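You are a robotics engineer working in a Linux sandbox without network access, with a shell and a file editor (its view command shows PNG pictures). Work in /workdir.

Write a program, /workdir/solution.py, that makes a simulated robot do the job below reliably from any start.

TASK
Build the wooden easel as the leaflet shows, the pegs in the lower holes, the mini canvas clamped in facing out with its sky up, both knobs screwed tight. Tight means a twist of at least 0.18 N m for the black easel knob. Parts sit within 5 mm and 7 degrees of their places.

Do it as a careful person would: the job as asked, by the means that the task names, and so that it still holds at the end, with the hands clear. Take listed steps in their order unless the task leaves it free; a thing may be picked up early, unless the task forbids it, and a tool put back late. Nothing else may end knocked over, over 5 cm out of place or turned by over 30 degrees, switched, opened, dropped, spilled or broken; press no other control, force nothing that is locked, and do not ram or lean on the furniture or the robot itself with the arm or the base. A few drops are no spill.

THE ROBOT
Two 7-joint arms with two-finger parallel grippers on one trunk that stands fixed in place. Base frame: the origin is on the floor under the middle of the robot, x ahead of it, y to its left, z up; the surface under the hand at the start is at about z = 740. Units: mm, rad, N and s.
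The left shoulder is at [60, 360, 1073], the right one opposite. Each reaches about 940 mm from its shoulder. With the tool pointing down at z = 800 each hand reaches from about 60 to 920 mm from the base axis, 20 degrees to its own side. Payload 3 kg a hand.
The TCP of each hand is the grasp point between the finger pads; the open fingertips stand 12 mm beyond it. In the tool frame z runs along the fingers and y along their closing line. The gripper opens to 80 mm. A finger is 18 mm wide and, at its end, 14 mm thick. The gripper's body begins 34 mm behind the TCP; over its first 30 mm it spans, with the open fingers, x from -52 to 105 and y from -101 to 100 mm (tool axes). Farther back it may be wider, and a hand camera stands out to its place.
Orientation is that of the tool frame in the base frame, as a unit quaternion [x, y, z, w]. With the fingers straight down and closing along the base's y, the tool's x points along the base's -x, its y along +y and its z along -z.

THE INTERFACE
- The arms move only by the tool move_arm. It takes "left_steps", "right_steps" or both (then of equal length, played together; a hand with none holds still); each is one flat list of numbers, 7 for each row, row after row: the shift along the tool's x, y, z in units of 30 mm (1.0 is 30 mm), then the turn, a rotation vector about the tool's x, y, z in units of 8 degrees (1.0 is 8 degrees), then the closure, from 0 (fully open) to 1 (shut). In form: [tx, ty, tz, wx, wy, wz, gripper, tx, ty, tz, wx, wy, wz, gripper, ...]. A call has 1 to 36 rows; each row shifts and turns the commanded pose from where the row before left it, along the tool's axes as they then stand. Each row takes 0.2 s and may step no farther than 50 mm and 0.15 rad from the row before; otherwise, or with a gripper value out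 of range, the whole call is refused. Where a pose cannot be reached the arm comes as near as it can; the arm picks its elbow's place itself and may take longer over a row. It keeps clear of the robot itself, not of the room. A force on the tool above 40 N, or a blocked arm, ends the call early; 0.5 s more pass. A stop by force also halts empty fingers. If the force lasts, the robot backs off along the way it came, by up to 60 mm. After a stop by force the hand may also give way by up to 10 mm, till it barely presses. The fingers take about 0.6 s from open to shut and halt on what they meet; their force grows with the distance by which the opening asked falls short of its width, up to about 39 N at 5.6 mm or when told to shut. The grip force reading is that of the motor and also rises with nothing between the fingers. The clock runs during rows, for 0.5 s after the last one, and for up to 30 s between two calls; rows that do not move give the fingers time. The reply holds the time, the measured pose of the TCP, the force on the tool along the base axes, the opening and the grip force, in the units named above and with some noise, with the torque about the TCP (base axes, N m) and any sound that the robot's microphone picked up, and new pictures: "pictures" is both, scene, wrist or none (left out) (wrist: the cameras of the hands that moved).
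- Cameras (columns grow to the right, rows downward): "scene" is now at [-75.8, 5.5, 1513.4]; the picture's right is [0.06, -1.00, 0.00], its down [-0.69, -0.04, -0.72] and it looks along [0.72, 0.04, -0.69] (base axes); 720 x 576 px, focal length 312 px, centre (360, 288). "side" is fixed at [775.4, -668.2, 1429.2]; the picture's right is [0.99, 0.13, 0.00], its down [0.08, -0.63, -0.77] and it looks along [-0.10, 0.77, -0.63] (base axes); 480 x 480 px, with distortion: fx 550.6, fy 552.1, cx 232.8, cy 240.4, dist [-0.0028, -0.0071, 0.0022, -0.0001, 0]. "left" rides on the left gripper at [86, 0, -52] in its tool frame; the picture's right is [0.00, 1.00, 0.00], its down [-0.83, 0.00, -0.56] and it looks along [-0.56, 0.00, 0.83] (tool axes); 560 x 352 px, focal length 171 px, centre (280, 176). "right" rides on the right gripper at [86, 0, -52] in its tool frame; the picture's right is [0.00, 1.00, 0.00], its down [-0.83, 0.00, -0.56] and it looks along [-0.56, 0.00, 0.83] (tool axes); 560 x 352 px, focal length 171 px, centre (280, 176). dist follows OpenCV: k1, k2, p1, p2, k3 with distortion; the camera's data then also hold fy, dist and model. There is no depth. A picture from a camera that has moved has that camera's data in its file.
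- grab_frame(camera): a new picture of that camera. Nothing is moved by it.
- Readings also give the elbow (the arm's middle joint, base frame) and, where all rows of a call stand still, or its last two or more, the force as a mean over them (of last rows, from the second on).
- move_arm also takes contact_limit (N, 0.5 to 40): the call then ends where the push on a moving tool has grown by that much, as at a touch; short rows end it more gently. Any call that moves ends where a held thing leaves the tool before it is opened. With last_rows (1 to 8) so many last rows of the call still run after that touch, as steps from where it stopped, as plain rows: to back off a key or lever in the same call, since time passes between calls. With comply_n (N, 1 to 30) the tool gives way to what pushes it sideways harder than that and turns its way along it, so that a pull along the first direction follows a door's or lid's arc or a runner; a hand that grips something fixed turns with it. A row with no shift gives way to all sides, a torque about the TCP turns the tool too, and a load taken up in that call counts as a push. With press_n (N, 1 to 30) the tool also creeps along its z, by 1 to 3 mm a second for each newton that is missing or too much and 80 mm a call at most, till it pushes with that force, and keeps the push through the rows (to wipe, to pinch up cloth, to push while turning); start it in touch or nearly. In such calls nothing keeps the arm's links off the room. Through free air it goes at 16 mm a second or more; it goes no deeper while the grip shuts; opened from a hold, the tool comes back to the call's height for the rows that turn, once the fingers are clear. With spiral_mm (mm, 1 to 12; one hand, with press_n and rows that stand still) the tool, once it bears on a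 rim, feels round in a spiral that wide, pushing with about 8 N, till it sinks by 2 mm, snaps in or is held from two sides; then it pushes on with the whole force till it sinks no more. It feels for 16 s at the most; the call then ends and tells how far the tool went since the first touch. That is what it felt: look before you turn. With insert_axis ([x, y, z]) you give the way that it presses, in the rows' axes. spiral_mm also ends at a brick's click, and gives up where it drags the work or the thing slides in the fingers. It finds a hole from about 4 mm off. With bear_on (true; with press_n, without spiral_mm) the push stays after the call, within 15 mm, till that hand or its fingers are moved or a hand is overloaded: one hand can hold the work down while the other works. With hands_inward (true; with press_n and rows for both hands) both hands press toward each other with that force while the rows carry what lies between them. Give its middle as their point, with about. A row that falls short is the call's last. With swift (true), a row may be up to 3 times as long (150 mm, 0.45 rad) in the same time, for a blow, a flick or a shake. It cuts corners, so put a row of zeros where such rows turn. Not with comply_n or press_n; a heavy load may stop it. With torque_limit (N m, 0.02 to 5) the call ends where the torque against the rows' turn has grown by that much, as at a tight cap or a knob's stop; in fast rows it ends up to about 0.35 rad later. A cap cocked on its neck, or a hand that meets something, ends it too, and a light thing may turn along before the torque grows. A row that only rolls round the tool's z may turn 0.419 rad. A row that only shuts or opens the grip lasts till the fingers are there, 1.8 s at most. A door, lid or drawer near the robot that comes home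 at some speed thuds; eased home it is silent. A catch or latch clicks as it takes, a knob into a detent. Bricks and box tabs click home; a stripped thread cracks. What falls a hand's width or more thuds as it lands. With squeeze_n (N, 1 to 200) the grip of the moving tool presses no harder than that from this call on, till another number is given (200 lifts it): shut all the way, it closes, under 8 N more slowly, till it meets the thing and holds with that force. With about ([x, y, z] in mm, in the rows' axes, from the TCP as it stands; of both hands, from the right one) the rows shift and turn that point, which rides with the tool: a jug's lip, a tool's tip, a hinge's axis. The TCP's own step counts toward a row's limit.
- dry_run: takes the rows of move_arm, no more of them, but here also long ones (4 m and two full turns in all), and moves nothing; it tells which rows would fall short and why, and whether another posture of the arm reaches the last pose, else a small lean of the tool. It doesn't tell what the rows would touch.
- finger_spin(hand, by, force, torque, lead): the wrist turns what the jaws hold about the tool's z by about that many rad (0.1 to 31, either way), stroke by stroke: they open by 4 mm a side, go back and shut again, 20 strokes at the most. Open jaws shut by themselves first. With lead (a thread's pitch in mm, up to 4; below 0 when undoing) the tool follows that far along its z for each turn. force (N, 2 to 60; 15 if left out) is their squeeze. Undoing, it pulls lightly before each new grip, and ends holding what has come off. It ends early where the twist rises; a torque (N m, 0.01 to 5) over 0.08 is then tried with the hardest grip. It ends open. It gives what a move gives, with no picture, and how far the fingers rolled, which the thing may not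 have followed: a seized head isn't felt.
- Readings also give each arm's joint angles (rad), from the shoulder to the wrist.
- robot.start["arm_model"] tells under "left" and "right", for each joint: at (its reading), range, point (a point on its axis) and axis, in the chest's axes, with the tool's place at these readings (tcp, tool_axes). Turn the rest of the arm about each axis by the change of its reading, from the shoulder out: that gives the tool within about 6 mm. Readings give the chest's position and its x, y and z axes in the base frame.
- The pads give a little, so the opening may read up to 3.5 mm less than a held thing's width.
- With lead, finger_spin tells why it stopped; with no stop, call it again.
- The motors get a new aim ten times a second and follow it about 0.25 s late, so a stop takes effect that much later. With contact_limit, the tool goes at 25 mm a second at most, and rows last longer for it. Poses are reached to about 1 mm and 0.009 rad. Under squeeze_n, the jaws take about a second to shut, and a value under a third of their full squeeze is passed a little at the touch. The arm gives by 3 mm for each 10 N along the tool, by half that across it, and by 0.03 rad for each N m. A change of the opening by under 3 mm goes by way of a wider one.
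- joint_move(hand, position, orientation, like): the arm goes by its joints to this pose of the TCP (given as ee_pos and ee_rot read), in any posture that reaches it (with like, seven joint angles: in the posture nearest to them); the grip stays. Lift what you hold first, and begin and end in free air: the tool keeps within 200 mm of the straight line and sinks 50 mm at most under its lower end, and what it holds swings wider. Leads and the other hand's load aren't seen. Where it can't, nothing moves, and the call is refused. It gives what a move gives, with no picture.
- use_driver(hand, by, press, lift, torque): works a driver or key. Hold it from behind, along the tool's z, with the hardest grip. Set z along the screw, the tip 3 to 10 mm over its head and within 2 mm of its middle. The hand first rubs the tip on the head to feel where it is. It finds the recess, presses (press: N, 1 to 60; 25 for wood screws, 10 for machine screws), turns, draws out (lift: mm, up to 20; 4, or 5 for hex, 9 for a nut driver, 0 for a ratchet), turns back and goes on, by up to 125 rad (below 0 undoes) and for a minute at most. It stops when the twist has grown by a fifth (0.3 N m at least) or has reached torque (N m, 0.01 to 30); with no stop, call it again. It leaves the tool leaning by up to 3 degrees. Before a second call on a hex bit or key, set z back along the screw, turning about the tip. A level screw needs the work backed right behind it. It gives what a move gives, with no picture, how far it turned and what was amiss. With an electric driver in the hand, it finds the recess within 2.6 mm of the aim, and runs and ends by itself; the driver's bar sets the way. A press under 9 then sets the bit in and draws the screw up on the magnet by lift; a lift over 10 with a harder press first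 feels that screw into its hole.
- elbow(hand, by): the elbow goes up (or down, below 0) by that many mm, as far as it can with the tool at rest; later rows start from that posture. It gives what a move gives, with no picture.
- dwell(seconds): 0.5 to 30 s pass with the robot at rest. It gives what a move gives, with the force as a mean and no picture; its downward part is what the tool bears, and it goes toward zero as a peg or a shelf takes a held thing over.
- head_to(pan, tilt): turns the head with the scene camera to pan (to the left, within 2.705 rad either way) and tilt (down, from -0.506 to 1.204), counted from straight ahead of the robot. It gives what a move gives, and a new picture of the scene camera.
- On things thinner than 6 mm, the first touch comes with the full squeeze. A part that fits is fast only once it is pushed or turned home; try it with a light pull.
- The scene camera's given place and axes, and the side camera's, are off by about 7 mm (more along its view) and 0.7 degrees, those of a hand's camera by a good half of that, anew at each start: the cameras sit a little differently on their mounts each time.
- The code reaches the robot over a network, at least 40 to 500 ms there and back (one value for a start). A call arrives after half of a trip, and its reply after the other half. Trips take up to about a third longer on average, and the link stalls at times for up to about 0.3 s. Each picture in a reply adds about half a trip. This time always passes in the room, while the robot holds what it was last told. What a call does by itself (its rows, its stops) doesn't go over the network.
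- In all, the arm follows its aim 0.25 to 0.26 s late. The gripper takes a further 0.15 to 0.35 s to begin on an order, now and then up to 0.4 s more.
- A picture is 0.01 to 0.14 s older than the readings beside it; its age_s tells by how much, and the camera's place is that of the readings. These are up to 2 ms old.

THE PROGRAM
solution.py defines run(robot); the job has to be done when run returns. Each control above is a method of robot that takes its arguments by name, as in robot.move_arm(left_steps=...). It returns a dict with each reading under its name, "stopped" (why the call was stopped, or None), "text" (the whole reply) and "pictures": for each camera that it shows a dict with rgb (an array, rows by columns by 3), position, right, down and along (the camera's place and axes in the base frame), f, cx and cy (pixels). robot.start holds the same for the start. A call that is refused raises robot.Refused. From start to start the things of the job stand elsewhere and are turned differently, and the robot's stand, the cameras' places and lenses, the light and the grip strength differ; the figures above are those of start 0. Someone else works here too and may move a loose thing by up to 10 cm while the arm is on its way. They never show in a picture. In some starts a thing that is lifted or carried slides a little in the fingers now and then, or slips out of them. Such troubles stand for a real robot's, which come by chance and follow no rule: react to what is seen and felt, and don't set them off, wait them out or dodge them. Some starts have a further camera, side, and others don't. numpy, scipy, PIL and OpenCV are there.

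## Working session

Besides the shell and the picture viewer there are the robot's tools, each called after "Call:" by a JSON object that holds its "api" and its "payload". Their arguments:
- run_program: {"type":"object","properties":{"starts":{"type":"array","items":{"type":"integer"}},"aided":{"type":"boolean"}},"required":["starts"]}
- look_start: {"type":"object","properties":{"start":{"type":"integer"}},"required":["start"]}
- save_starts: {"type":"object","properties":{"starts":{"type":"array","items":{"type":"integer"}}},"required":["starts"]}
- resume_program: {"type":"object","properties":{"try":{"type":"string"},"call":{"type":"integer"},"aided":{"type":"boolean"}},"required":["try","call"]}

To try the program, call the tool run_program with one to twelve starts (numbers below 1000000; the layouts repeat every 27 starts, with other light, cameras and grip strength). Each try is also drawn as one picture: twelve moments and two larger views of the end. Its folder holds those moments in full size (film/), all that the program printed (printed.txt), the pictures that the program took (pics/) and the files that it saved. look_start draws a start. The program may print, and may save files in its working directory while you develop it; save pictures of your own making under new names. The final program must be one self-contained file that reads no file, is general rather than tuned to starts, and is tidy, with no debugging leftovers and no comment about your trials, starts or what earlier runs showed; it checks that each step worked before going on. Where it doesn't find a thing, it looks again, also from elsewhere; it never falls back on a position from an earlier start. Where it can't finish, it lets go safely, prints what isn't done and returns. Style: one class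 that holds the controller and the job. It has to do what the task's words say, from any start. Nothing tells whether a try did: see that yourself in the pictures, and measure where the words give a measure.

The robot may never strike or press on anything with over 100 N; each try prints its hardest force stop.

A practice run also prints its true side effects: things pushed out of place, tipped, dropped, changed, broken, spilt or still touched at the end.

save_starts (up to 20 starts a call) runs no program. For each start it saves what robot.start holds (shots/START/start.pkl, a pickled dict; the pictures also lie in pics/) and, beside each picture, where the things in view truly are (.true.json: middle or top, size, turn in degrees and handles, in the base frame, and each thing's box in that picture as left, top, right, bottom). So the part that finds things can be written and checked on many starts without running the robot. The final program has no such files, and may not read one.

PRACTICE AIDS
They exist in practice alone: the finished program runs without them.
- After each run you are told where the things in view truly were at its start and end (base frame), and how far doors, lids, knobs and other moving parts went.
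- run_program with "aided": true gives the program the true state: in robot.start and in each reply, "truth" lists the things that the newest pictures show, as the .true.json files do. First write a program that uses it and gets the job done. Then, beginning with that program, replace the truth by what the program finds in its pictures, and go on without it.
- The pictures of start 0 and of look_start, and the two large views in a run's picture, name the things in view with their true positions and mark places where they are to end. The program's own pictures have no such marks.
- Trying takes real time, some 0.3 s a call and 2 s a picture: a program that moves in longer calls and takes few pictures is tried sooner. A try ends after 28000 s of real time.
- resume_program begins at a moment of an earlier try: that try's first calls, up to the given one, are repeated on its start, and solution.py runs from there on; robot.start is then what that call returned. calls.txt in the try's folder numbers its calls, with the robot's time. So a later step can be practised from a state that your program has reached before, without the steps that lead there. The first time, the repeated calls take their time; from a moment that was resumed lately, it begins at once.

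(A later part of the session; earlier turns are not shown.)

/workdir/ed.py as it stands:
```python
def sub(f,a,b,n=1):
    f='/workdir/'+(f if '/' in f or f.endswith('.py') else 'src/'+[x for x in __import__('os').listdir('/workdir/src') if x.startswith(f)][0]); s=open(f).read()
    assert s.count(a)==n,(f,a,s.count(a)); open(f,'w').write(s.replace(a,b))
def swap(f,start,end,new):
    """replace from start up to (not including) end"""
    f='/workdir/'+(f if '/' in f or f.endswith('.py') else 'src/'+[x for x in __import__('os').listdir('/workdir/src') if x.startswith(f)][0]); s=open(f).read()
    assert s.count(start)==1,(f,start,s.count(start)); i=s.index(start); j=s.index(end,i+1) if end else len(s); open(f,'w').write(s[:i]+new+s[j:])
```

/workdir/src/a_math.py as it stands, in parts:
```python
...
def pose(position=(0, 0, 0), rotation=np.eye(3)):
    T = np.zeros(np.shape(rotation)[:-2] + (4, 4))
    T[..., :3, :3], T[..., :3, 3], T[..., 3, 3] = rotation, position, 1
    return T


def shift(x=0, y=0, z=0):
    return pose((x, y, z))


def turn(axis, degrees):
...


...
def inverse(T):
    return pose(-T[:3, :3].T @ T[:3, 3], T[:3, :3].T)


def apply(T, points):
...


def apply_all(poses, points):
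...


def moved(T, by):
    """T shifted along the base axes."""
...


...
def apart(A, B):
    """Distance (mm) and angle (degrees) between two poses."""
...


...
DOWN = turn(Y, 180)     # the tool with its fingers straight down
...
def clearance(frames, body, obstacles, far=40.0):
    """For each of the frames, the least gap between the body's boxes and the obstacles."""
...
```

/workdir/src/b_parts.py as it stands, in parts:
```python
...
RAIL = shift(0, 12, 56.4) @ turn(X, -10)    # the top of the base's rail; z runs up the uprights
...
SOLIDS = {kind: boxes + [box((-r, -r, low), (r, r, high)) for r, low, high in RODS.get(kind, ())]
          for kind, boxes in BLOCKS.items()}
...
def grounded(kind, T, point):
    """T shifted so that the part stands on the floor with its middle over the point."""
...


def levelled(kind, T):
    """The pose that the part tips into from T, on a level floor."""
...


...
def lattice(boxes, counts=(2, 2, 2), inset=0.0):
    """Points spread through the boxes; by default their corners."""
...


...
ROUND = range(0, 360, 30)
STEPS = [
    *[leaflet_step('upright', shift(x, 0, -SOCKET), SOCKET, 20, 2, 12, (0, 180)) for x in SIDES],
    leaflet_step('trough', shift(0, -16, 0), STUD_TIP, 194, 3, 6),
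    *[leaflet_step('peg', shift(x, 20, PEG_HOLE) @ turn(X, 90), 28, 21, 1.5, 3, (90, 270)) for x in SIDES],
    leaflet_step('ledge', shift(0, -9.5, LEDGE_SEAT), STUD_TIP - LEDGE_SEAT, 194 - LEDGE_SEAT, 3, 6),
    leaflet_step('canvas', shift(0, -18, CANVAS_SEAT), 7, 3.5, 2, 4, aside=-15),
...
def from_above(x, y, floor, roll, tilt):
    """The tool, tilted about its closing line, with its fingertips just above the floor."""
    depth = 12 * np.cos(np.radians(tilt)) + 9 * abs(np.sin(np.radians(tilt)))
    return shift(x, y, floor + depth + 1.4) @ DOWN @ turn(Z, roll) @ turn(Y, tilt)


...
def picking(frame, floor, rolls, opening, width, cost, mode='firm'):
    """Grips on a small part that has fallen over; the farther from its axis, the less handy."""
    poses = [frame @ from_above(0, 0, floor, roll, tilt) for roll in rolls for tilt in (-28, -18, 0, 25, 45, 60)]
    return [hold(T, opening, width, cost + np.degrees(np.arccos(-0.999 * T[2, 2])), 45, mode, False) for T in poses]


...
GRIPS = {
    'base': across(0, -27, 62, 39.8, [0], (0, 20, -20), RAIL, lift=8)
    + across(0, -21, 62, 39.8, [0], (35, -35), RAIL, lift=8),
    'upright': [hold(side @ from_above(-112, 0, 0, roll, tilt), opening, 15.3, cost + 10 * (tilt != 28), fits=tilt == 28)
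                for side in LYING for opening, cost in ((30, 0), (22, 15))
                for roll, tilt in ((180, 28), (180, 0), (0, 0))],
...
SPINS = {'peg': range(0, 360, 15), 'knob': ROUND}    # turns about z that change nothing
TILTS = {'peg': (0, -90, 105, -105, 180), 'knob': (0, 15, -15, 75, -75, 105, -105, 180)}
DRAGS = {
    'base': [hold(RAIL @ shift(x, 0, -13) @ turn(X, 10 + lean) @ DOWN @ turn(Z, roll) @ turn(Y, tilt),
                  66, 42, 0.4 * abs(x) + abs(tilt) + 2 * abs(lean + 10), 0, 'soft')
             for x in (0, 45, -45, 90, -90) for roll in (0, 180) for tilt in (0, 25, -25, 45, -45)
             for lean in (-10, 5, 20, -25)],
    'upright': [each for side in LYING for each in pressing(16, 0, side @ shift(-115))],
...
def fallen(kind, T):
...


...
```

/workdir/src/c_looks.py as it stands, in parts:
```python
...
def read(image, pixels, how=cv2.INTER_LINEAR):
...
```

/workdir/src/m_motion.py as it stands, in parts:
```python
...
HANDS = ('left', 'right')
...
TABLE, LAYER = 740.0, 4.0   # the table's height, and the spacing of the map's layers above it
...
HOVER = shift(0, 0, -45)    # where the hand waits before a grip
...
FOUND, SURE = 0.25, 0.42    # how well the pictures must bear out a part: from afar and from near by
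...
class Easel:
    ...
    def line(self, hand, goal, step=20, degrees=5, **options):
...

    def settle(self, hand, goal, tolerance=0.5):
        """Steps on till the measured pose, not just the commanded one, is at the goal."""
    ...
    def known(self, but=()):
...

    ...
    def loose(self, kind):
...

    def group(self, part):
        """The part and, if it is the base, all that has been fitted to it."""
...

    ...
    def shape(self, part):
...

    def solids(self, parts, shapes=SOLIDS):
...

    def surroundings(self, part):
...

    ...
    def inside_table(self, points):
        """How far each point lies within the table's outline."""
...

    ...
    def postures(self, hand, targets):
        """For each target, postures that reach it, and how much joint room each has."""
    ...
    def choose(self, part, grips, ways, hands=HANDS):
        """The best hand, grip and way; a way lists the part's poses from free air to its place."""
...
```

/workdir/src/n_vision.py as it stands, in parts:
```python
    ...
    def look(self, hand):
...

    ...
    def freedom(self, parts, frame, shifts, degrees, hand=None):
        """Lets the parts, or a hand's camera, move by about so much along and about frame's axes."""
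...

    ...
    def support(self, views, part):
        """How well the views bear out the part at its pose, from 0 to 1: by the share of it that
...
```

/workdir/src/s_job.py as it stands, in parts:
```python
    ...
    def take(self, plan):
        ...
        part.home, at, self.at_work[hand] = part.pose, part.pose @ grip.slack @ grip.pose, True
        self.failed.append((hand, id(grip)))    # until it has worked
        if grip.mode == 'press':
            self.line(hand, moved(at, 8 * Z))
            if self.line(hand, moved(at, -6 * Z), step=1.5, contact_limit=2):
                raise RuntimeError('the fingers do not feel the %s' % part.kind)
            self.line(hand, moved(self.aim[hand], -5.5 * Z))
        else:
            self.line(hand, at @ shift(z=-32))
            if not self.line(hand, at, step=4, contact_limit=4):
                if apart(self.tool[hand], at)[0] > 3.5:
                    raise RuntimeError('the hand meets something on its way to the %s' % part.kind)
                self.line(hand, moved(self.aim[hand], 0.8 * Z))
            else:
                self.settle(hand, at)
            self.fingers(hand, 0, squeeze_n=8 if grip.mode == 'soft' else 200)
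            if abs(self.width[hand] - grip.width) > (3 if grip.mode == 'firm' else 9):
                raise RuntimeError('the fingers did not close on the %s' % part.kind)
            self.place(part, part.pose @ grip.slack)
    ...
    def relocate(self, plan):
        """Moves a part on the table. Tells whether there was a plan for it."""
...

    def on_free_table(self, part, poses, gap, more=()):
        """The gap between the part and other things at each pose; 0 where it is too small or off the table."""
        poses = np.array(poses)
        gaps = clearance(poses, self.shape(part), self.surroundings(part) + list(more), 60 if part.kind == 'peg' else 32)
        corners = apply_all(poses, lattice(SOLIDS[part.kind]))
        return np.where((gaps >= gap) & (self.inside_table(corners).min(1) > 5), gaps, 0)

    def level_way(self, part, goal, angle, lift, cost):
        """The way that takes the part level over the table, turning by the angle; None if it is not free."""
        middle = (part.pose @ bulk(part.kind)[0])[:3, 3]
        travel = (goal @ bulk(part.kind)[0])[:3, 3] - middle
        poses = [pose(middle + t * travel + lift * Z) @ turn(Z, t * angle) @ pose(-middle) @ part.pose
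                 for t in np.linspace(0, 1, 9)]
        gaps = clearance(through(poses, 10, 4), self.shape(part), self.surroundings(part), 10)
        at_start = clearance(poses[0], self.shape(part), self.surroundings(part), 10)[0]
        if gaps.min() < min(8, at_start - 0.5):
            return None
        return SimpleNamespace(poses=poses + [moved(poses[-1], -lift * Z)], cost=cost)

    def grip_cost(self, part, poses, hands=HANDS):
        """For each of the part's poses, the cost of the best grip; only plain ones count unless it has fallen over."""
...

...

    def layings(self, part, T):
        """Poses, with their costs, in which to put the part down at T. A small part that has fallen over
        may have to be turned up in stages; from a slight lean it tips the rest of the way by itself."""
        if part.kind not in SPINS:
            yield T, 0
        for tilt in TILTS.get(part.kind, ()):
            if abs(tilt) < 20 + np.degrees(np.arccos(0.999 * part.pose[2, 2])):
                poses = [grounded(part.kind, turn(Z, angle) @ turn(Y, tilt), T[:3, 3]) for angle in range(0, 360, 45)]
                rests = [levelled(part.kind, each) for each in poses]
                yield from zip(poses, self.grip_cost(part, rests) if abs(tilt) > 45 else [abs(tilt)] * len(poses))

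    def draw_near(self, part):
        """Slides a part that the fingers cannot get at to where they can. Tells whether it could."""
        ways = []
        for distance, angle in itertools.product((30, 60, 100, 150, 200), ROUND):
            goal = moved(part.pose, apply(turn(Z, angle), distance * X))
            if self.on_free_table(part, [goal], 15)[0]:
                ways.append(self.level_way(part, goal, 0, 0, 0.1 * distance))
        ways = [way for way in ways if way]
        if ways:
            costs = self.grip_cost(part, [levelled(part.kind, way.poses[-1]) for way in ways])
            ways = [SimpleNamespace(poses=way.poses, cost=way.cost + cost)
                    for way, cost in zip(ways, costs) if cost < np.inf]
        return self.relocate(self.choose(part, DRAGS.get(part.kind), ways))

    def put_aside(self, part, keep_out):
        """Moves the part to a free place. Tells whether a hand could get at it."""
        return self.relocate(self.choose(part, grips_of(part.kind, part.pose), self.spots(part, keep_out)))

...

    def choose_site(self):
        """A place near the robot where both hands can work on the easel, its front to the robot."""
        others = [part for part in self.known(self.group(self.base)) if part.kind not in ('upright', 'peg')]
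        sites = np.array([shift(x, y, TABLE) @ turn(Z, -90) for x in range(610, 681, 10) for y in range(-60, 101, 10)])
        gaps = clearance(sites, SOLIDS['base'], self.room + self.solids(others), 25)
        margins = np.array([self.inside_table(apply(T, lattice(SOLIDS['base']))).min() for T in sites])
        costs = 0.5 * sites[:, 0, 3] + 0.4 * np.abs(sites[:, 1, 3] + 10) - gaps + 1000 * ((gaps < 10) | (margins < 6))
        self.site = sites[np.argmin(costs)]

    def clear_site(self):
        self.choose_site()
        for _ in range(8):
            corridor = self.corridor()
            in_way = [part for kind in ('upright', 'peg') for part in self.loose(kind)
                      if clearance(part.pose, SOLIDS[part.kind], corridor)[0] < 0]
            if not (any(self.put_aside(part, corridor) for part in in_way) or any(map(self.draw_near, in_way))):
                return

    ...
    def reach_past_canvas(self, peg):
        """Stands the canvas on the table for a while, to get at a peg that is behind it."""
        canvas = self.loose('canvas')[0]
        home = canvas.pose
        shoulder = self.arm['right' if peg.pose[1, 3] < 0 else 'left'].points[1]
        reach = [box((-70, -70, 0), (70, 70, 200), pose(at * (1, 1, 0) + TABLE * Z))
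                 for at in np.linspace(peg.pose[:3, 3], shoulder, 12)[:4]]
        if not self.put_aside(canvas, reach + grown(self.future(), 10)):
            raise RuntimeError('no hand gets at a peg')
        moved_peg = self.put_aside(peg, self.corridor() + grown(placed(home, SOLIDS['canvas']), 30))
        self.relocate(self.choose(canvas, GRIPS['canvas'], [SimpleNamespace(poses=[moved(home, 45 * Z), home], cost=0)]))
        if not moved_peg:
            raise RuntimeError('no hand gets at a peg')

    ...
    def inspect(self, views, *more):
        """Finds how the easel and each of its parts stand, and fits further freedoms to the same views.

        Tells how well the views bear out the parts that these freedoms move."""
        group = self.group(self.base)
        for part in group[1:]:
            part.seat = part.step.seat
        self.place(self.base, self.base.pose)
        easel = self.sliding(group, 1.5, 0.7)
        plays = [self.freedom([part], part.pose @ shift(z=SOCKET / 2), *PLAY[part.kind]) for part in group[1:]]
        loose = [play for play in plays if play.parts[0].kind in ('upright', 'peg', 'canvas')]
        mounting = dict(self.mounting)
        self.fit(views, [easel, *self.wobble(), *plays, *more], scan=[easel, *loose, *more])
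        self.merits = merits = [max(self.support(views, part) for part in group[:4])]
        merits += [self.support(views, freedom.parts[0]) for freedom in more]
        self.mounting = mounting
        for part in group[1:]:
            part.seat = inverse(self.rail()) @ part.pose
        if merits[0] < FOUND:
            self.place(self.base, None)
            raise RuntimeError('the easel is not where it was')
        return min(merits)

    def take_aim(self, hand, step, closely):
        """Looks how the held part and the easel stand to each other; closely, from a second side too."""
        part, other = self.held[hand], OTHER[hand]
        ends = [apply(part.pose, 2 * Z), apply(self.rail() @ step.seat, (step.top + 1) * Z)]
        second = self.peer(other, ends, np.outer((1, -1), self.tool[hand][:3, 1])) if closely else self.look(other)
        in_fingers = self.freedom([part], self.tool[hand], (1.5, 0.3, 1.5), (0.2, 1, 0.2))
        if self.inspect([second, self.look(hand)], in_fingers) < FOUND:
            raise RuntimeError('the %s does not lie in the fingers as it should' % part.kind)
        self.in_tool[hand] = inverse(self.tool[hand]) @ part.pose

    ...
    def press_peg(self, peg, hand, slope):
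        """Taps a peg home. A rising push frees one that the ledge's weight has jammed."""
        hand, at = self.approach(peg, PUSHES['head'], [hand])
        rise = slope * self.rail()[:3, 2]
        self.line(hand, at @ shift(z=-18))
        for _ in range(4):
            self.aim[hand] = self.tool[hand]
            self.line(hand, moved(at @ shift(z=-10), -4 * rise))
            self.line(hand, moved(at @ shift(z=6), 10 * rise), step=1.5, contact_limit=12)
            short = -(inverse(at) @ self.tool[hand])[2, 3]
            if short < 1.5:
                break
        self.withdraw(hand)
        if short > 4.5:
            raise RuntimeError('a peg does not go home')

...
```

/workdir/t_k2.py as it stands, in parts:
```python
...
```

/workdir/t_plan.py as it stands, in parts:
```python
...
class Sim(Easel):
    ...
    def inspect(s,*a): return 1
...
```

```bash
cd /workdir; cat > e_1.py <<'EOF'
from ed import *
swap('s_','    def on_free_table(','    def level_way(','''    def on_free_table(self, part, poses, gap, more=()):
        """The gap between the part and other things at each pose; 0 where it is too small or off the table."""
        poses, ample = np.array(poses), 110 if fallen(part.kind, part.pose) else 60 if part.kind == 'peg' else 32
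        gaps = clearance(poses, self.shape(part), self.surroundings(part) + list(more), ample)
        margins = self.inside_table(apply_all(poses, lattice(SOLIDS[part.kind]))).min(1)
        return np.where((gaps >= gap) & (margins > (-4 if part is self.base else 5)), gaps, 0)

''')
swap('s_','    def choose_site(','    def clear_site(','''    def choose_site(self):
        """A place near the robot where both hands can work on the easel, its front to the robot."""
        others = [part for part in self.known(self.group(self.base)) if part.kind not in ('upright', 'peg')]
        sites = np.array([shift(x, y, TABLE) @ turn(Z, -90) for x in range(610, 681, 5) for y in range(-60, 101, 10)])
        gaps = clearance(sites, SOLIDS['base'], self.room + self.solids(others), 25)
        margins = self.inside_table(apply_all(sites, lattice(SOLIDS['base']))).min(1)
        costs = (0.5 * sites[:, 0, 3] + 0.4 * np.abs(sites[:, 1, 3] + 10) - gaps + 2 * np.maximum(6 - margins, 0)
                 + 1000 * ((gaps < 10) | (margins < -3)))
        best = np.argsort(costs)[:20]
        for step in STEPS[-2:]:     # the knobs' seats are the hardest to reach
            tools = sites[best] @ RAIL @ step.seat @ GRIPS['knob'][0].pose @ HOVER
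            room = np.max([self.postures(hand, tools)[1].max(1) for hand in HANDS], 0)
            costs[best] += 100 * (room < 0.07)
        self.site = sites[best[np.argmin(costs[best])]]

''')
swap('s_','    def layings(','    def put_aside(','''    def layings(self, part, T):
        """Poses, with their costs, in which to put the part down at T. A small part that has fallen over
        may have to be turned up in stages; from a slight lean it tips the rest of the way by itself."""
        if part.kind not in SPINS:
            yield T, 0
        for tilt in TILTS.get(part.kind, ()):
            poses = [grounded(part.kind, turn(Z, angle) @ turn(Y, tilt), T[:3, 3]) for angle in range(0, 360, 45)]
            if abs(tilt) < 20:
                yield from ((each, abs(tilt)) for each in poses if tilt == 0 or fallen(part.kind, part.pose))
            elif abs(tilt) < 20 + np.degrees(np.arccos(0.999 * part.pose[2, 2])):
                yield from zip(poses, self.improved(part, poses))

    def improved(self, part, poses):
        """The cost of gripping the part after it was left at each pose; infinite where that is no gain."""
        now, *costs = self.grip_cost(part, [part.pose] + [levelled(part.kind, T) for T in poses])
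        return [cost if cost < now - 20 else np.inf for cost in np.minimum(costs, 500)]

    def draw_near(self, part):
        """Slides a part that the fingers cannot get at to where they can. Tells whether it could."""
        goals = [moved(part.pose, apply(turn(Z, angle), distance * X))
                 for distance in (30, 60, 100, 150, 200) for angle in ROUND]
        goals = [goal for goal, gap in zip(goals, self.on_free_table(part, goals, 15)) if gap]
        ways = [self.level_way(part, goal, 0, 0, cost + 0.1 * apart(goal, part.pose)[0])
                for goal, cost in zip(goals, self.improved(part, goals)) if cost < np.inf]
        return self.relocate(self.choose(part, DRAGS.get(part.kind), list(filter(None, ways))))

''')
sub('b_',"floor + depth + 1.4) @ DOWN","floor + depth + 1.4) @ DOWN")
sub('b_',"frame @ from_above(0, 0, floor, roll, tilt) for roll in rolls for tilt in (-28, -18, 0, 25, 45, 60)]","frame @ from_above(0, 0, floor + 0.8, roll, tilt)\n             for roll in rolls for tilt in (-28, -18, 0, 25, 45, 60)]")
sub('s_','''        home = canvas.pose
        shoulder''','''        home = canvas.pose
        for stand in self.loose('stand'):       # it leans in its slot, but has to go back straight
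            seen = inverse(stand.pose) @ canvas.pose
            home = stand.pose @ shift(seen[0, 3], 0, 12) @ turn(Z, 180 * (seen[0, 0] < 0))
        shoulder''')
sub('s_','''        for _ in range(4):
            self.aim[hand] = self.tool[hand]
            self.line(hand, moved(at @ shift(z=-10)''','''        for _ in range(8):
            self.aim[hand] = self.tool[hand]
            self.line(hand, moved(at @ shift(z=-10)''')
sub('s_',"merits += [self.support(views, freedom.parts[0]) for freedom in more]","merits += [max(self.support(some, freedom.parts[0]) for some in (views, views[-1:])) for freedom in more]")
sub('s_','''            self.line(hand, at @ shift(z=-32))
''','''            self.line(hand, at @ shift(z=-32))
            self.settle(hand, at @ shift(z=-32), 1.5)
''')
EOF
python e_1.py; export OMP_NUM_THREADS=1 OPENBLAS_NUM_THREADS=1; cat load.py; time python t_k2.py 2>&1 | tail -20 | cut -c1-600; cat v/c0.txt
```

```text
import sys,glob,time
exec(''.join(open(f).read() for f in sorted(glob.glob('/workdir/src/*.py'))+['/workdir/dev.py','/workdir/fake.py']))
def survey_set(d):
    st=pickle.load(open(d+'/start.pkl','rb')); s=Easel(SimpleNamespace(start=st)); views=[]; truth={}
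    for h in HANDS:
        o=OTHER[h]; s.tool[o]=shift(430,430*OUTWARD[o],1070)@DOWN; s.joints[o]=solve(s.arm[o],s.tool[o],[0,0,0,2.2,0,1,0])[0][0]
        for i in range(6):
            v=pickle.load(open(f'{d}/{h}{i}.pkl','rb')); s.tool[h]=v['tool']; views.append(s.view_of(h,v))
            truth.update({(t['name'],tuple(t['centre'])):t for t in v['truth']})
    return s,views,world(truth.values())
def overlay(s,view,parts=None,k=1):
    im=cv2.resize(view.image[...,::-1].astype(np.uint8),None,fx=k,fy=k,interpolation=cv2.INTER_CUBIC)
    for t in s.traces([view],parts or s.known()):
        for u in s.project(view,apply(t.part.pose,t.points)): cv2.circle(im,tuple(np.round((u+.5)*k-.5).astype(int).tolist()),0,(0,255,0),-1)
    return im
COL=dict(base=(90,170,220),upright=(60,120,200),trough=(160,140,20),ledge=(40,140,230),clamp=(30,50,110),crown=(80,150,150),peg=(0,0,255),knob=(0,0,0),canvas=(200,60,200),block=(140,200,220),stand=(120,200,120))
def draw(parts,title,k=0.36,extra=(),outline=None):
    im=np.full((int(680*k),int(1600*k),3),255,np.uint8)
    px=lambda p:np.c_[(900-p[:,1])*k,(1120-p[:,0])*k].astype(np.int32)
    def bx(M,h,c,fill=False):
        pts=cv2.convexHull(px(lattice([(M,h)])))
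        cv2.fillConvexPoly(im,pts,c) if fill else cv2.polylines(im,[pts],True,c,1)
    for M,h in sorted(extra,key=lambda b:b[1][2]): bx(M,h,(int(max(0,235-1.5*h[2])),)*3,True)
    if outline is not None: cv2.polylines(im,[px(outline)],True,(255,0,0))
    for p in parts:
        if p.pose is not None:
            for M,h in placed(p.pose,SOLIDS[p.kind]): bx(M,h,COL[p.kind])
    cv2.putText(im,title,(4,14),0,0.5,(0,0,255)); cv2.rectangle(im,(0,0),im.shape[1::-1],(0,0,0)); return im
def sheet(ims,cols=3,out='v/a.png'):
    ims=list(ims)
    while len(ims)%cols: ims.append(ims[0]*0)
    cv2.imwrite(out,np.vstack([np.hstack(ims[i:i+cols]) for i in range(0,len(ims),cols)]))
def run_dir(r): return sorted(glob.glob('/workdir/runs/*_start%s'%r))[-1] if '_' not in str(r) else '/workdir/runs/'+r
def fresh(L=0): return Easel(SimpleNamespace(start=pickle.load(open('/workdir/shots/%d/start.pkl'%L,'rb'))))
def replay(s,d,ns):
    views=[]; truth={}
    for n in ns:
        h,p,st=pickle.load(open('%s/view%03d.pkl'%(d,n),'rb')); p=dict(p); p['rgb']=cv2.imdecode(p['rgb'],-1)
        for k in('arm','tool','joints','width','aim'): setattr(s,k,st[k])
        views.append(s.view_of(h,p)); truth.update({(t['name'],tuple(t['centre'])):t for t in st['truth']})
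    return views,list(truth.values())
[[   0.    -0.     1.   681.8]
 [   0.     1.     0.  -221.1]
 [  -1.     0.     0.   753.4]
 [   0.     0.     0.     1. ]]
Counter({((630, -420), 15): 16, ((570, -420), 15): 16, ((600, 260), 15): 16, ((690, -220), 15): 16, ((600, 260), 75): 10, ((600, 260), 105): 10, ((630, -420), 0): 8, ((570, -420), 0): 8, ((600, 260), 0): 8, ((690, -220), 0): 8, ((570, -420), 75): 2, ((570, -420), 105): 2})
left []
right [(4, 130, 0, 0), (5, 115, 0, 0), (6, 100, 9, 1), (14, 100, 9, 3), (15, 115, 0, 0), (16, 130, 0, 0), (26, 159, 0, 0), (27, 159, 0, 0), (28, 160, 0, 0), (29, 160, 0, 0), (30, 160, 0, 0), (31, 160, 0, 0), (32, 159, 4, 0), (33, 159, 0, 0), (34, 160, 42, 0), (35, 160, 12, 0), (36, 160, 0, 0), (37, 160, 31, 0)]
right 100.0 84 0.97 True
171 63s m 0.80 base -0.8,-0.3/0.4 -0.7,-5.4,-0.4,-0.2,-0.4,0.4 -0.9,4.6,0.0,-0.0,-0.5,-0.2
    ok 0.0 41s m 0.80 base -0.8,-0.3/0.4
    ok 0.0 34s m 0.80 base -0.8,-0.3/0.4
real	0m22.216s
user	0m20.453s
sys	0m0.711s
```

```bash
cd /workdir; cat > e_2.py <<'EOF'
from ed import *
sub('s_',"merits += [max(self.support(some, freedom.parts[0]) for some in (views, views[-1:])) for freedom in more]","merits += [self.support(views, freedom.parts[0]) for freedom in more]")
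sub('s_','''        if self.inspect([second, self.look(hand)], in_fingers) < FOUND:
''','''        own = self.look(hand)
        if max(self.inspect([second, own], in_fingers), self.support([own], part)) < FOUND:
''')
sub('s_','''            tools = sites[best] @ RAIL @ step.seat @ GRIPS['knob'][0].pose @ HOVER
            room = np.max([self.postures(hand, tools)[1].max(1) for hand in HANDS], 0)
''','''            tools = sites[best] @ RAIL @ step.seat @ GRIPS['knob'][0].pose @ HOVER
            room = np.max([self.postures(hand, tools @ turn(Z, roll))[1].max(1) for hand in HANDS for roll in (0, 180)], 0)
''')
EOF
python e_2.py; cat allplan.sh; cat t_plan.py; export OMP_NUM_THREADS=1 OPENBLAS_NUM_THREADS=1; cat > t_site.py <<'EOF'
exec(open('t_plan.py').read().split('if __name__')[0].split('\nfor ')[0])
EOF
cat src/n_vision.py
```

```text
export OMP_NUM_THREADS=1 OPENBLAS_NUM_THREADS=1
echo ${@:-$(seq 0 26)} | xargs -n1 -P2 timeout 900 python t_plan.py > v/p0.txt 2>&1; sort -n v/p0.txt | sed 's/ uprL0 uprL0 troL0 pegR0 pegR0 ledL0/ ../; s/ knoR0 knoR0/ ../' | cut -c1-330
exec(open('load.py').read())
from truth import things
import traceback
class Sim(Easel):
    def __init__(s,L):
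        super().__init__(Fake(L)); s.L=L; s.T=world(things(L)); s.log=[]
        if not any(t.kind=='stand' for t in s.T):
            c=[t for t in s.T if t.kind=='canvas'][0]; s.T.append(SimpleNamespace(kind='stand',pose=moved(c.pose,-12*Z)))
    def survey(s):
        if s.surveys: raise SystemError
        s.surveys=1; T=list(s.T)
        for p in s.parts:
            i=[t.kind for t in T].index(p.kind); p.pose=T.pop(i).pose
            if p.kind in('peg','knob'): p.pose[:3,:3]=np.eye(3)
        src=[81,55,110,111,112,113,114,115,89,36,118,119,39,121,41,123,124,125,126,127,128,129,49,50,132,133,134][s.L]
        s.room,s.outline=pickle.load(open('v/room%d.pkl'%src,'rb'))
        s.rest('right'); s.rest('left')
    def TASK(s,i): pass
    def confirm(s,*a): pass
    def inspect(s,*a): return 1
    def sits(s,views,part,step,least): part.seat,part.step=step.seat,step; s.place(s.base,s.base.pose); return True
    def screw(s,hand): s.held[hand]=None; return True
    def look(s,hand): return None
    def support(s,*a): return 1
    def view_of(s,*a): return None
    def fingers(s,hand,opening,**k):
        s.robot.block=s.want if opening==0 else 0; super().fingers(hand,opening,**k)
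    def line(s,hand,goal,step=20,degrees=5,**k):
        return super().line(hand,goal,step,degrees,**k) and k.get('contact_limit')!=2
    def push(s,hand,frame,height,force,step=1): 
        s.line(hand,moved(s.aim[hand],(max(height,0)-s.offset(hand,frame)[2])*frame[:3,2]),10); return s.offset(hand,frame)[2]-(1.0 if force==3 else 0)+6*(force==2)
    def take(s,plan):
        s.want=plan.grip.width; g=plan.grip; e=plan.way.poses[-1]@bulk(plan.part.kind)[0]
        s.log.append('%s%s%s%d'%(plan.part.kind[:3],plan.hand[0].upper(),'' if g.mode=='firm' else g.mode[0],g.cost)+('' if hasattr(plan.way,'turn') else '>%d,%d,%d'%(*e[:2,3],heading(e)) ))
        super().take(plan)
    def attempt(s,action,*a): action(*a); return True
if __name__=='__main__':
  for L in map(int,sys.argv[1:]):
    t=time.time(); s=Sim(L); out='ok'
    try: 
        import io,contextlib
        with contextlib.redirect_stdout(io.StringIO()): s.run()
    except RuntimeError as e:
        out='FAIL %s @%s'%(e,'>'.join(f.name for f in traceback.extract_tb(e.__traceback__)[3:])); pickle.dump(s.__dict__,open('v/fail%d.pkl'%L,'wb'))
    print(L,out,'cpu %.0f t %.0f short %d room %.2f'%(time.time()-t,s.robot.t,s.robot.short,s.robot.least),' '.join(s.log),flush=True)

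    # ------------------------------------------------------------ pictures

    def look(self, hand):
        return self.view_of(hand, self.robot.grab_frame(camera=hand)['pictures'][hand])

    def peer(self, hand, points, wishes):
        """Looks at the points from near by, about along one of the wished directions."""
        self.opening[hand] = 80.0
        cameras = pose(np.mean(points, 0)) @ SIGHTS
        tools, eyes = cameras @ inverse(CAMERA), cameras[:, :3, 3]
        screens = self.room + self.arm_boxes(OTHER[hand]) + self.solids(self.known(), CORES)
        costs = (np.degrees(np.arccos(0.999 * (cameras[:, :3, 2] @ unit(wishes).T).max(1)))
                 + 0.25 * np.linalg.norm(SIGHTS[:, :3, 3], axis=1) + 25 * tools[:, 2, 2]
                 + 90 * np.mean([hidden(point, eyes, screens) for point in points], 0))
        free = np.nonzero(clearance(tools, self.body(hand), self.obstacles(hand) + TABLETOP) > 20)[0]
        best = free[np.argsort(costs[free])[:150]]
        Q, room = self.postures(hand, tools[best])
        effort = 6 * np.abs(Q - self.joints[hand]).sum(2) - 60 * np.minimum(room, 0.4)
        costs = costs[best] + np.where(room > 0.2, effort, np.inf).min(1)
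        for tool in tools[best[np.argsort(costs)[:12:2]]]:
            trial = self.imagine()
            if trial.glide(hand, [tool]) and trial.way_out(hand):
                self.travel(hand, tool)
                break
        view = self.look(hand)
        self.rest(hand)
        return view

    def view_of(self, hand, picture):
        axes = Rotation.from_matrix(np.c_[picture['right'], picture['down'], picture['along']])
        view = SimpleNamespace(
            hand=hand, given=pose(picture['position'], axes.as_matrix()), f=picture['f'],
            centre=np.array([picture['cx'], picture['cy']]) - 0.5, image=picture['rgb'].astype(np.float32),
            arms=self.arm_boxes(OTHER[hand])
            + placed(self.tool[hand], grown(PALM[:1] + finger_boxes(self.width[hand]), 1.5)))
        tone = tones(view.image)
        if hand not in self.table_tone:
            spots = lattice([box((520, -600, TABLE), (950, 700, TABLE))], (25, 70, 1))
            spots = spots[self.in_sight(view, spots, view.arms)]
            self.table_tone[hand] = usual_tone(read(tone, self.project(view, spots)))
        tone -= self.table_tone[hand]
        view.colours = colour_maps(tone - table_light(tone))
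        return view

    def camera(self, view):
        return view.given @ self.mounting[view.hand]

    def project(self, view, points):
        local = apply(inverse(self.camera(view)), points)
        return view.centre + view.f * local[:, :2] / np.maximum(local[:, 2:], 1e-3)

    def in_sight(self, view, points, blockers):
        pixels = self.project(view, points)
        seen = ((pixels > 2) & (pixels < np.array(view.image.shape[1::-1]) - 3)).all(1)
        seen[seen] = ~hidden(self.camera(view)[:3, 3], points[seen], blockers)
        return seen

    def cover(self, view, boxes):
        """The pixels that the boxes fill."""
        mask, camera = np.zeros(view.image.shape[:2], np.uint8), self.camera(view)
        for solid in boxes:
            points = lattice([solid], np.maximum(4, solid[1] // 25).astype(int))
            points = points[(points - camera[:3, 3]) @ camera[:3, 2] > 5]
            if len(points):
                cv2.fillConvexPoly(mask, cv2.convexHull(self.project(view, points).round().astype(np.int32)), 1)
        return mask

    def blockers(self, view, part):
        """What may hide the part in this view."""
        eye = self.camera(view)[:3, 3]
        boxes = view.arms + grown(self.solids(self.known([part]), CORES), -0.4)
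        points = apply(part.pose, lattice(SOLIDS[part.kind]))
        rays = np.linspace(eye, points.mean(0), 12)
        spread = np.linalg.norm(points - points.mean(0), axis=1).max() * np.linspace(0, 1, 12)
        near = (point_gaps(rays, boxes).T < spread + np.linalg.norm(rays[1] - eye)).any(1)
        return list(itertools.compress(boxes, near))

    # ------------------------------------------------------------ fitting the parts to the pictures

    def traces(self, views, parts):
        """The points on the parts' edges that each view should show."""
        traces = []
        for view, part in itertools.product(views, parts):
            eye = apply(inverse(part.pose), self.camera(view)[:3, 3])
            distance = point_gaps(eye, SOLIDS[part.kind]).min()
            points, directions = edge_points(part.kind, eye, max(1.2, 2.5 * distance / view.f))
            seen = ~hidden(eye, points, grown(CORES[part.kind], -0.4))
            seen[seen] = self.in_sight(view, apply(part.pose, points[seen]), self.blockers(view, part))
            if seen.sum() > 3:
                traces.append(SimpleNamespace(view=view, part=part, points=points[seen],
                                              directions=directions[seen]))
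        return traces

    def measure(self, traces, freedoms, reach):
        """Edge strengths across the traces, and how far each freedom would move them (pixels)."""
        strengths, effects = [], []
        for trace in traces:
            view, camera = trace.view, self.camera(trace.view)
            points = apply(trace.part.pose, trace.points)
            pixels = self.project(view, points)
            ahead = self.project(view, apply(trace.part.pose, trace.points + trace.directions))
            normals = unit((ahead - pixels + 1e-9)[:, ::-1] * (1, -1))
            depth = (points - camera[:3, 3]) @ camera[:3, 2:3]
            slope = np.c_[view.f * normals, -((pixels - view.centre) * normals).sum(1)] / depth
            stride = np.maximum(1, 0.65 * np.linalg.norm(slope, axis=1, keepdims=True))    # coarser near by
            offsets, strength = contrast(view.image, pixels, stride * normals, reach)
            slope = slope / stride @ camera[:3, :3].T
            columns = [np.zeros((len(points), 0))]
            for freedom in freedoms:
                if freedom.hand:
                    sign, frame = -(freedom.hand == view.hand), camera
                else:
                    sign, frame = any(trace.part is part for part in freedom.parts), freedom.frame
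                lever = np.cross(points - frame[:3, 3], slope)
                columns.append(sign * np.c_[slope @ frame[:3, :3], lever @ frame[:3, :3]] * freedom.spread)
            strengths.append(strength)
            effects.append(np.hstack(columns))
        return offsets, np.concatenate(strengths), np.concatenate(effects)

    def freedom(self, parts, frame, shifts, degrees, hand=None):
        """Lets the parts, or a hand's camera, move by about so much along and about frame's axes."""
        return SimpleNamespace(parts=parts, frame=frame, hand=hand, used=np.zeros(6),
                               spread=np.r_[shifts, np.radians(degrees)].astype(float))

    def sliding(self, parts, mm, degrees):
        """The freedom of things that stand on the table."""
        return self.freedom(parts, pose(middle_of(parts[0].kind, parts[0].pose)), (mm, mm, 0), (0, 0, degrees))

    def tumbling(self, part, mm):
        """The freedom of a part that leans on something."""
        middle, half = bulk(part.kind)
        return self.freedom([part], part.pose @ middle, (mm, mm, mm), np.degrees(mm / np.sqrt(half @ half - half ** 2)))

    def wobble(self):
        """The freedoms for what is left of the cameras' errors."""
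        return [self.freedom([], None, (0.7, 0.7, 0.7), (0.15, 0.15, 0.15), hand) for hand in HANDS]

    def use(self, freedom, amounts):
        freedom.used += amounts
        step = twist(amounts * freedom.spread)
        if freedom.hand:
            self.mounting[freedom.hand] = self.mounting[freedom.hand] @ step
        for part in freedom.parts:
            part.pose = rigid(freedom.frame @ step @ inverse(freedom.frame) @ part.pose)

    def scan(self, traces, freedom):
        """Tries a grid over the three weightiest motions of a freedom, then each of them finely."""
        offsets, strength, effect = self.measure(traces, [freedom], 10)
        rows = np.nonzero(effect.any(1))[0]
        if not len(rows):
            return
        strength, effect = np.sqrt(np.minimum(strength[rows], 0.5)), effect[rows]

        def best(trials, weights):
            rows = np.nonzero(weights > 0.2)[0]
            rows = rows[::len(rows) // 900 + 1]
            index = np.clip(np.round(2 * (trials @ effect[rows].T - offsets[0])), 0, len(offsets) - 1)
            merit = strength[rows, index.astype(int)] @ weights[rows] + 1
            return trials[np.argmax(merit * (1 - 0.006 * ((trials + freedom.used) ** 2).sum(1)))]

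        sizes = np.sqrt((effect ** 2).mean(0))
        motions, axes = np.argsort(-sizes)[:3], [np.zeros(1)] * 6
        for i in motions:
            half = int(min(7, np.ceil(3 * sizes[i])))
            axes[i] = np.arange(-half, half + 1) * 2.5 / max(half, 1)
        amounts = best(np.array(list(itertools.product(*axes))), np.ones(len(rows)))
        for i in motions[sizes[motions] > 0]:
            trials = np.where(np.arange(6) == i, np.linspace(-2.5, 2.5, 41)[:, None], amounts)
            amounts = best(trials, np.abs(effect[:, i]) / np.abs(effect[:, i]).max())
        self.use(freedom, amounts)

    def fit(self, views, freedoms, parts=(), scan=()):
        """Moves the parts and cameras till their edges lie on those in the pictures.

        Freedoms given under scan are first searched coarsely."""
        parts = {id(part): part for group in (parts, *(f.parts for f in freedoms)) for part in group}
        traces = self.traces(views, parts.values())
        if not traces:
            return
        for freedom in scan:
            self.scan(traces, freedom)
        for reach in (2.5, 2, 2, 1.5, 1.5):
            offsets, strength, effect = self.measure(traces, freedoms, reach)
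            miss, height = nearest_edge(offsets, strength)
            weight = ramp(height, 0.02, 0.15) / (1 + (3 * miss / reach) ** 2)
            used = np.concatenate([freedom.used for freedom in freedoms])
            amounts = np.linalg.solve(effect.T @ (weight[:, None] * effect) + np.eye(len(used)),
                                      effect.T @ (weight * miss) - used)
            for freedom, amount in zip(freedoms, amounts.reshape(-1, 6)):
                self.use(freedom, amount)

    def share(self, views, part, points, colour, facing=None):
        """The share of these points of the part that show the colour; None if hardly any is seen."""
        values = []
        for view in views:
            eye = apply(inverse(part.pose), self.camera(view)[:3, 3])
            if facing is None or unit(eye - points.mean(0)) @ facing > 0.2:
                seen = apply(part.pose, points)
                seen = seen[self.in_sight(view, seen, self.blockers(view, part))]
                values += list(read(view.colours[colour], self.project(view, seen)).ravel())
        return np.mean(values) if len(values) >= 8 else None

    def support(self, views, part):
        """How well the views bear out the part at its pose, from 0 to 1: by the share of it that
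        shows in the right colour, and the share found of its edges and of those that fix it lengthwise."""
        colour = COLOUR[part.kind]
        patches = [(lattice([bulk(part.kind)], (7, 3, 7), 2.5), colour)] + PAINTING * (part.kind == 'canvas')
        shares = [share for patch in patches if (share := self.share(views, part, *patch)) is not None]
        traces = self.traces(views, [part])
        if not traces or not shares:
            return 0.0
        lengthwise = self.freedom([part], part.pose, np.eye(3)[bulk(part.kind)[1].argmax()], (0, 0, 0))
        offsets, strength, effect = self.measure(traces, [lengthwise], 2)
        miss, height = nearest_edge(offsets, strength)
        found = ramp(height, 0.02, 0.1) * ramp(np.abs(miss), 1.3, 0.6)
        weights = ramp(np.abs(effect).sum(1), 0.05, 0.25)
        ends = (found @ weights + 3 * found.mean()) / (weights.sum() + 3)
        alone = 1.0
        if part.kind in HALOS and part.seat is None:
            alone = ramp(self.share(views, part, HALOS[part.kind], colour) or 0, 0.7, 0.3)
        DEBUG(part, shares + [alone, ends], found)
        return alone * ramp(np.mean(shares), 0.15, 0.85) * min(ends, found.mean()) * len(found) / (len(found) + 20)

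    # ------------------------------------------------------------ finding the parts

    def overhead(self, view, image, height):
        """An image of the view laid on the grid of the table at a height; -1 where it shows nothing."""
        inward = inverse(self.camera(view))
        plane = np.c_[CELL * inward[:3, :2], apply(inward, (*GRID_CORNER, TABLE + height))]
        lens = np.array([[view.f, 0, view.centre[0]], [0, view.f, view.centre[1]], [0, 0, 1]])
        laid = cv2.warpPerspective(image, lens @ plane, GRID_SIZE, borderValue=-1,
                                   flags=cv2.INTER_NEAREST | cv2.WARP_INVERSE_MAP)
        columns, rows = np.meshgrid(*map(np.arange, GRID_SIZE), sparse=True)
        return np.where(plane[2, 0] * columns + plane[2, 1] * rows + plane[2, 2] > 10, laid, -1)

    def layers(self, views, colour, height, boxes):
        """For each view, how well each cell of the grid fits the colour; -1 where it is hidden."""
        return np.array([self.overhead(view, np.where(
            self.cover(view, grown(view.arms, 2.5) + boxes), -1, view.colours[colour]), height)
            for view in views], np.float32)

    def footprint(self, boxes):
        """The cells of the grid that lie under the boxes."""
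        mask = np.zeros(GRID_SIZE[::-1], np.uint8)
        for solid in boxes:
            cells = (lattice([solid])[:, :2] - GRID_CORNER) / CELL
            cv2.fillConvexPoly(mask, cv2.convexHull(cells.round().astype(np.int32)), 1)
        return mask

    def map_table(self, views):
        """Finds the table's outline."""
        layers = self.layers(views, 'thing', 1, [])
        bare = ((layers >= 0) & (layers < 0.3)).any(0).astype(np.uint8)
        _, labels, sizes, _ = cv2.connectedComponentsWithStats(cv2.erode(bare, np.ones((5, 5))))
        largest = labels == 1 + np.argmax(sizes[1:, cv2.CC_STAT_AREA])
        outline = cv2.approxPolyDP(cv2.convexHull(cv2.findNonZero(largest.astype(np.uint8))), 2, True)
        self.on_table = cv2.dilate(cv2.fillConvexPoly(0 * bare, outline, 1), np.ones((5, 5)))
        self.outline = GRID_CORNER + CELL * outline[:, 0]

    def map_room(self, views):
        """Puts boxes round whatever else is on the table: where no view sees through to bare table."""
        known = grown(self.solids(self.known()), 5)
        left = self.outline[:, 1].max()
        self.room = [box((0, left, TABLE), (1400, left + 100, 1700))]     # a wall may stand at the table's end
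        allowed = cv2.erode(self.on_table, np.ones((11, 11)), borderValue=1)
        allowed[:, GRID_SIZE[0] // 2:] = 1
        allowed &= 1 - self.footprint(grown(known, 8))
        for low, high in ((3, 25), (25, 55), (55, 95), (95, 160), (160, 230), (230, 300)):
            layers = self.layers(views, 'thing', low, known + grown(self.room[:1], 20))
            filled = (layers > 0.7).any(0) & ~((layers >= 0) & (layers < 0.3)).any(0) & (allowed > 0)
            filled = cv2.morphologyEx(filled.astype(np.uint8), cv2.MORPH_OPEN, np.ones((5, 5)))
            allowed &= cv2.erode(filled, np.ones((11, 11))) if low > 50 else cv2.dilate(filled, np.ones((31, 31)))
            for tile in tiles(filled):
                near, far = GRID_CORNER + CELL * (np.reshape(tile, (2, 2)) - 0.5)
                self.room.append(box((*near, TABLE), (*far, TABLE + high)))
        if not self.missing():
            self.clutter = self.room

    def guesses(self, views, part, rest):
        """Poses in which the part may be lying in this way."""
        boxes = above(grown(self.solids(self.known([part])), 1.5), TABLE + rest.height - 6)
        layers = self.layers(views, rest.colour or COLOUR[part.kind], rest.height, boxes)
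        seen = layers >= 0
        evidence = ((layers * seen).sum(0) / (seen.sum(0) + 0.15 * len(views) ** 0.5)) ** 2 * self.on_table
        places = rectangles(evidence.astype(np.float32), rest.length / CELL, rest.width / CELL,
                            3 if rest.length > 60 else 7)
        return [shift(*(GRID_CORNER + CELL * np.array([column, row])), TABLE) @ turn(Z, angle) @ frame
                for column, row, angle in places for frame in rest.frames]

    def volume(self, views, part):
        """For each cell above the table: 1 where the part's colour fills it, -1 where not, 0 if it is hidden."""
        colour, alike, others = COLOUR[part.kind], grown(self.clutter, 3) + grown(self.room[:1], 20), []
        for other in self.known([part]):
            share = self.share(views, other, lattice([bulk(other.kind)], (5, 3, 3), 2.5), colour) or 0
            (alike if share > 0.25 else others).extend(grown(self.solids([other]), 1.5))
        views = [copy.copy(view) for view in views]
        for view in views:
            view.colours = {colour: np.where(self.cover(view, alike), -1, view.colours[colour])}
        volume = []
        for height in np.arange(0.5, 26) * LAYER:
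            layers = self.layers(views, colour, height, above(others, TABLE + height))
            count = (layers >= 0).sum(0)
            filled = 2 * ramp(np.maximum(layers, 0).sum(0) / np.maximum(count, 1), 0.2, 0.9) ** 2 - 1
            volume.append(np.where(self.on_table, filled * count / (count + 2), -1).astype(np.float32))
        return np.pad(volume, 1, constant_values=-1)

    def fallen_poses(self, views, part):
        """Poses, however tilted, in which the part rests on something and fills the space that shows its colour."""
        rng, volume, points = np.random.default_rng(self.surveys), self.volume(views, part), filling(part.kind)
        centring, spacing = pose(-points.mean(0)), np.array([CELL, CELL, LAYER])
        points, cores = apply(centring, points), placed(centring, CORES[part.kind])
        origin, others = np.r_[GRID_CORNER, TABLE + LAYER / 2] - spacing, self.solids(self.known([part]), CORES)

        def filled(poses):
            cells = (apply_all(poses, points) - origin) / spacing
            return map_coordinates(volume, cells.T[::-1], order=1, mode='nearest').mean(0)

        def merit(poses):
            return filled(poses) + 0.06 * clearance(poses, cores, others + TABLETOP, 0) - 0.01 * poses[:, 2, 3]

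        cells = np.argwhere(volume > 0.15)[:, ::-1]
        if not len(cells):
            return []
        turns = (Rotation.from_rotvec(rng.uniform(0, np.pi / 2, (2400, 1)) * Z)
                 * Rotation.concatenate([Rotation.create_group('O')] * 100))
        places = origin + spacing * rng.choice(cells, 2400) - turns.apply(rng.choice(points, 2400))
        best = climb(pose(places, turns.as_matrix()), merit, 1.7 * points.std(0), rng)
        return list(best[filled(best) > 0.03][:3] @ centring)

    def floor_under(self, point):
        line = np.linspace(point, (*point[:2], TABLE - 1), 400)
        return line[np.argmax(point_gaps(line, self.solids(self.known(), CORES) + TABLETOP).min(1) < 0)]

    def examine(self, part, T):
        """Looks at a small part from near by, to tell which way up it lies."""
        part.pose, middle = None, middle_of(part.kind, T)
        hand, floor = 'left' if middle[1] > 0 else 'right', self.floor_under(middle)
        views = [self.peer(hand, [middle], [wish]) for wish in ((1, 0, -0.8), (0, -OUTWARD[hand], -0.6))]
        lies = [shift(), turn(Y, 180)] + [turn(Z, angle) @ turn(Y, 90) for angle in ROUND]
        return self.best_of(views, part, [grounded(part.kind, lie, floor) for lie in lies], 3.5, 8, SURE)

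    def recover(self, views, part):
        """Searches for a part that has been moved or has fallen, perhaps into its place."""
        step = next((step for step in STEPS if not self.is_done(step)), STEPS[0])
        screwed = part.kind != 'knob' or part.step is step
        if step.kind == part.kind and screwed and self.sits(views, part, step, SURE):
            return
        best = self.search(views, part), part.pose
        if part.kind in SPINS:
            poses, best = [part.pose] * bool(best[0]) + self.fallen_poses(views, part), (0, None)
            for T in poses:
                if best[0] < 0.6:
                    best = max(best, (self.examine(part, T), part.pose), key=lambda found: found[0])
        elif best[0] < 0.75:
            middle = pose(filling(part.kind).mean(0))
            rolls = (0, 90, 180, 270) if part.kind == 'upright' else (0, 180)
            poses = [T @ middle @ turn(X, over) @ turn(Z, roll) @ inverse(middle)
                     for T in self.fallen_poses(views, part) for over in (0, 180) for roll in rolls]
            if self.best_of(views, part, [T for T in poses if T[2, 2] > -0.6], 3, least=max(best[0] + 0.05, FOUND)):
                return
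        part.pose = best[1]

    def hints(self, part):
        """The stand is likely to be under the canvas, and the block under the knobs."""
        if part.kind == 'stand':
            return [canvas.pose @ shift(z=TABLE - canvas.pose[2, 3]) for canvas in self.loose('canvas')]
        knobs = [knob.pose[:2, 3] for knob in self.loose('knob')] * (part.kind == 'block')
        return [shift(*a, TABLE) @ turn(Z, np.degrees(np.arctan2(*(b - a)[::-1]))) @ shift(-20)
                for a, b in itertools.permutations(knobs, 2)]

    def best_of(self, views, part, poses, mm=2.5, degrees=1.5, least=FOUND):
        """Fits the part from each of the poses and keeps the one that the views bear out best."""
        others, mounting = self.solids(self.known(self.group(part))), self.mounting
        best = least, None
        for T in poses:
            if clearance(T, [bulk(part.kind)], others)[0] > -mm - 2:
                self.place(part, T)
                level = np.abs(T[2, :3]).max() > 0.99999
                freedom = self.sliding(self.group(part), mm, degrees) if level else self.tumbling(part, mm)
                self.mounting = dict(mounting)
                self.fit(views, [freedom, *self.wobble()], scan=[freedom])
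                merit = self.support(views, part)
                if merit > best[0]:
                    best = merit, part.pose
        self.mounting = mounting
        self.place(part, best[1])
        return best[0] if part.pose is not None else 0

    def search(self, views, part):
        self.place(part, None)
        poses = [T for rest in RESTS[part.kind] for T in self.guesses(views, part, rest)]
        return self.best_of(views, part, self.hints(part) + poses, least=KNOB_FOUND if part.kind == 'knob' else FOUND)

    def calibrate(self, views):
        """Finds how the cameras sit on the hands, together with the places of the known parts."""
        for _ in range(8 * bool(self.known())):
            cameras = [self.freedom([], None, (4, 4, 6), (0.5, 0.5, 0.5), hand) for hand in HANDS]
            freedoms = cameras + [self.sliding([part], 3, 2) for part in self.known()]
            self.fit(views, freedoms, scan=freedoms)
            if max(np.abs(camera.used).max() for camera in cameras) < 0.1:
                break

    def recognise(self, views):
        """Checks the parts that are known, and searches for the others."""
        first = not self.known()
        if first:
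            self.map_table(views)
            for parts in ([self.base], self.parts):
                for part in parts:
                    self.search(views, part)
                self.calibrate(views)
            self.map_table(views)
        for part in self.known():
            if part.seat is None:
                self.best_of(views, part, [part.pose])
        for part in self.parts:
            if part.pose is None and part.seat is None:
                plain = first or self.base.pose is None or part.kind in FIXTURES
                (self.search if plain else self.recover)(views, part)
        self.map_room(views)

    def survey(self):
        """Looks over the whole table with both hands, each time from somewhat different places."""
        views = []
        nudge = 25 * self.surveys ** 0.5 * apply(turn(Z, 137 * self.surveys), X)
        self.surveys += 1
        self.rest('right')
        for hand in HANDS:
            self.opening[hand] = 80.0
            for x, y, height, bearing, tilt in STATIONS[hand]:
                station = shift(x, y, TABLE + height) @ turn(Z, bearing) @ DOWN @ turn(Y, tilt) @ shift(-86, 0, 52)
                for by in (nudge, nudge + 90 * OUTWARD[hand] * Y, (-40, 0, 100)):
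                    goal = moved(station, by)
                    roomy = clearance(goal, self.body(hand), self.obstacles(hand))[0] > 20
                    path = roomy and self.route(hand, goal)
                    if path:
                        self.go(hand, path)
                        views.append(self.look(hand))
                        break
            self.rest(hand)
        self.recognise(views)
```

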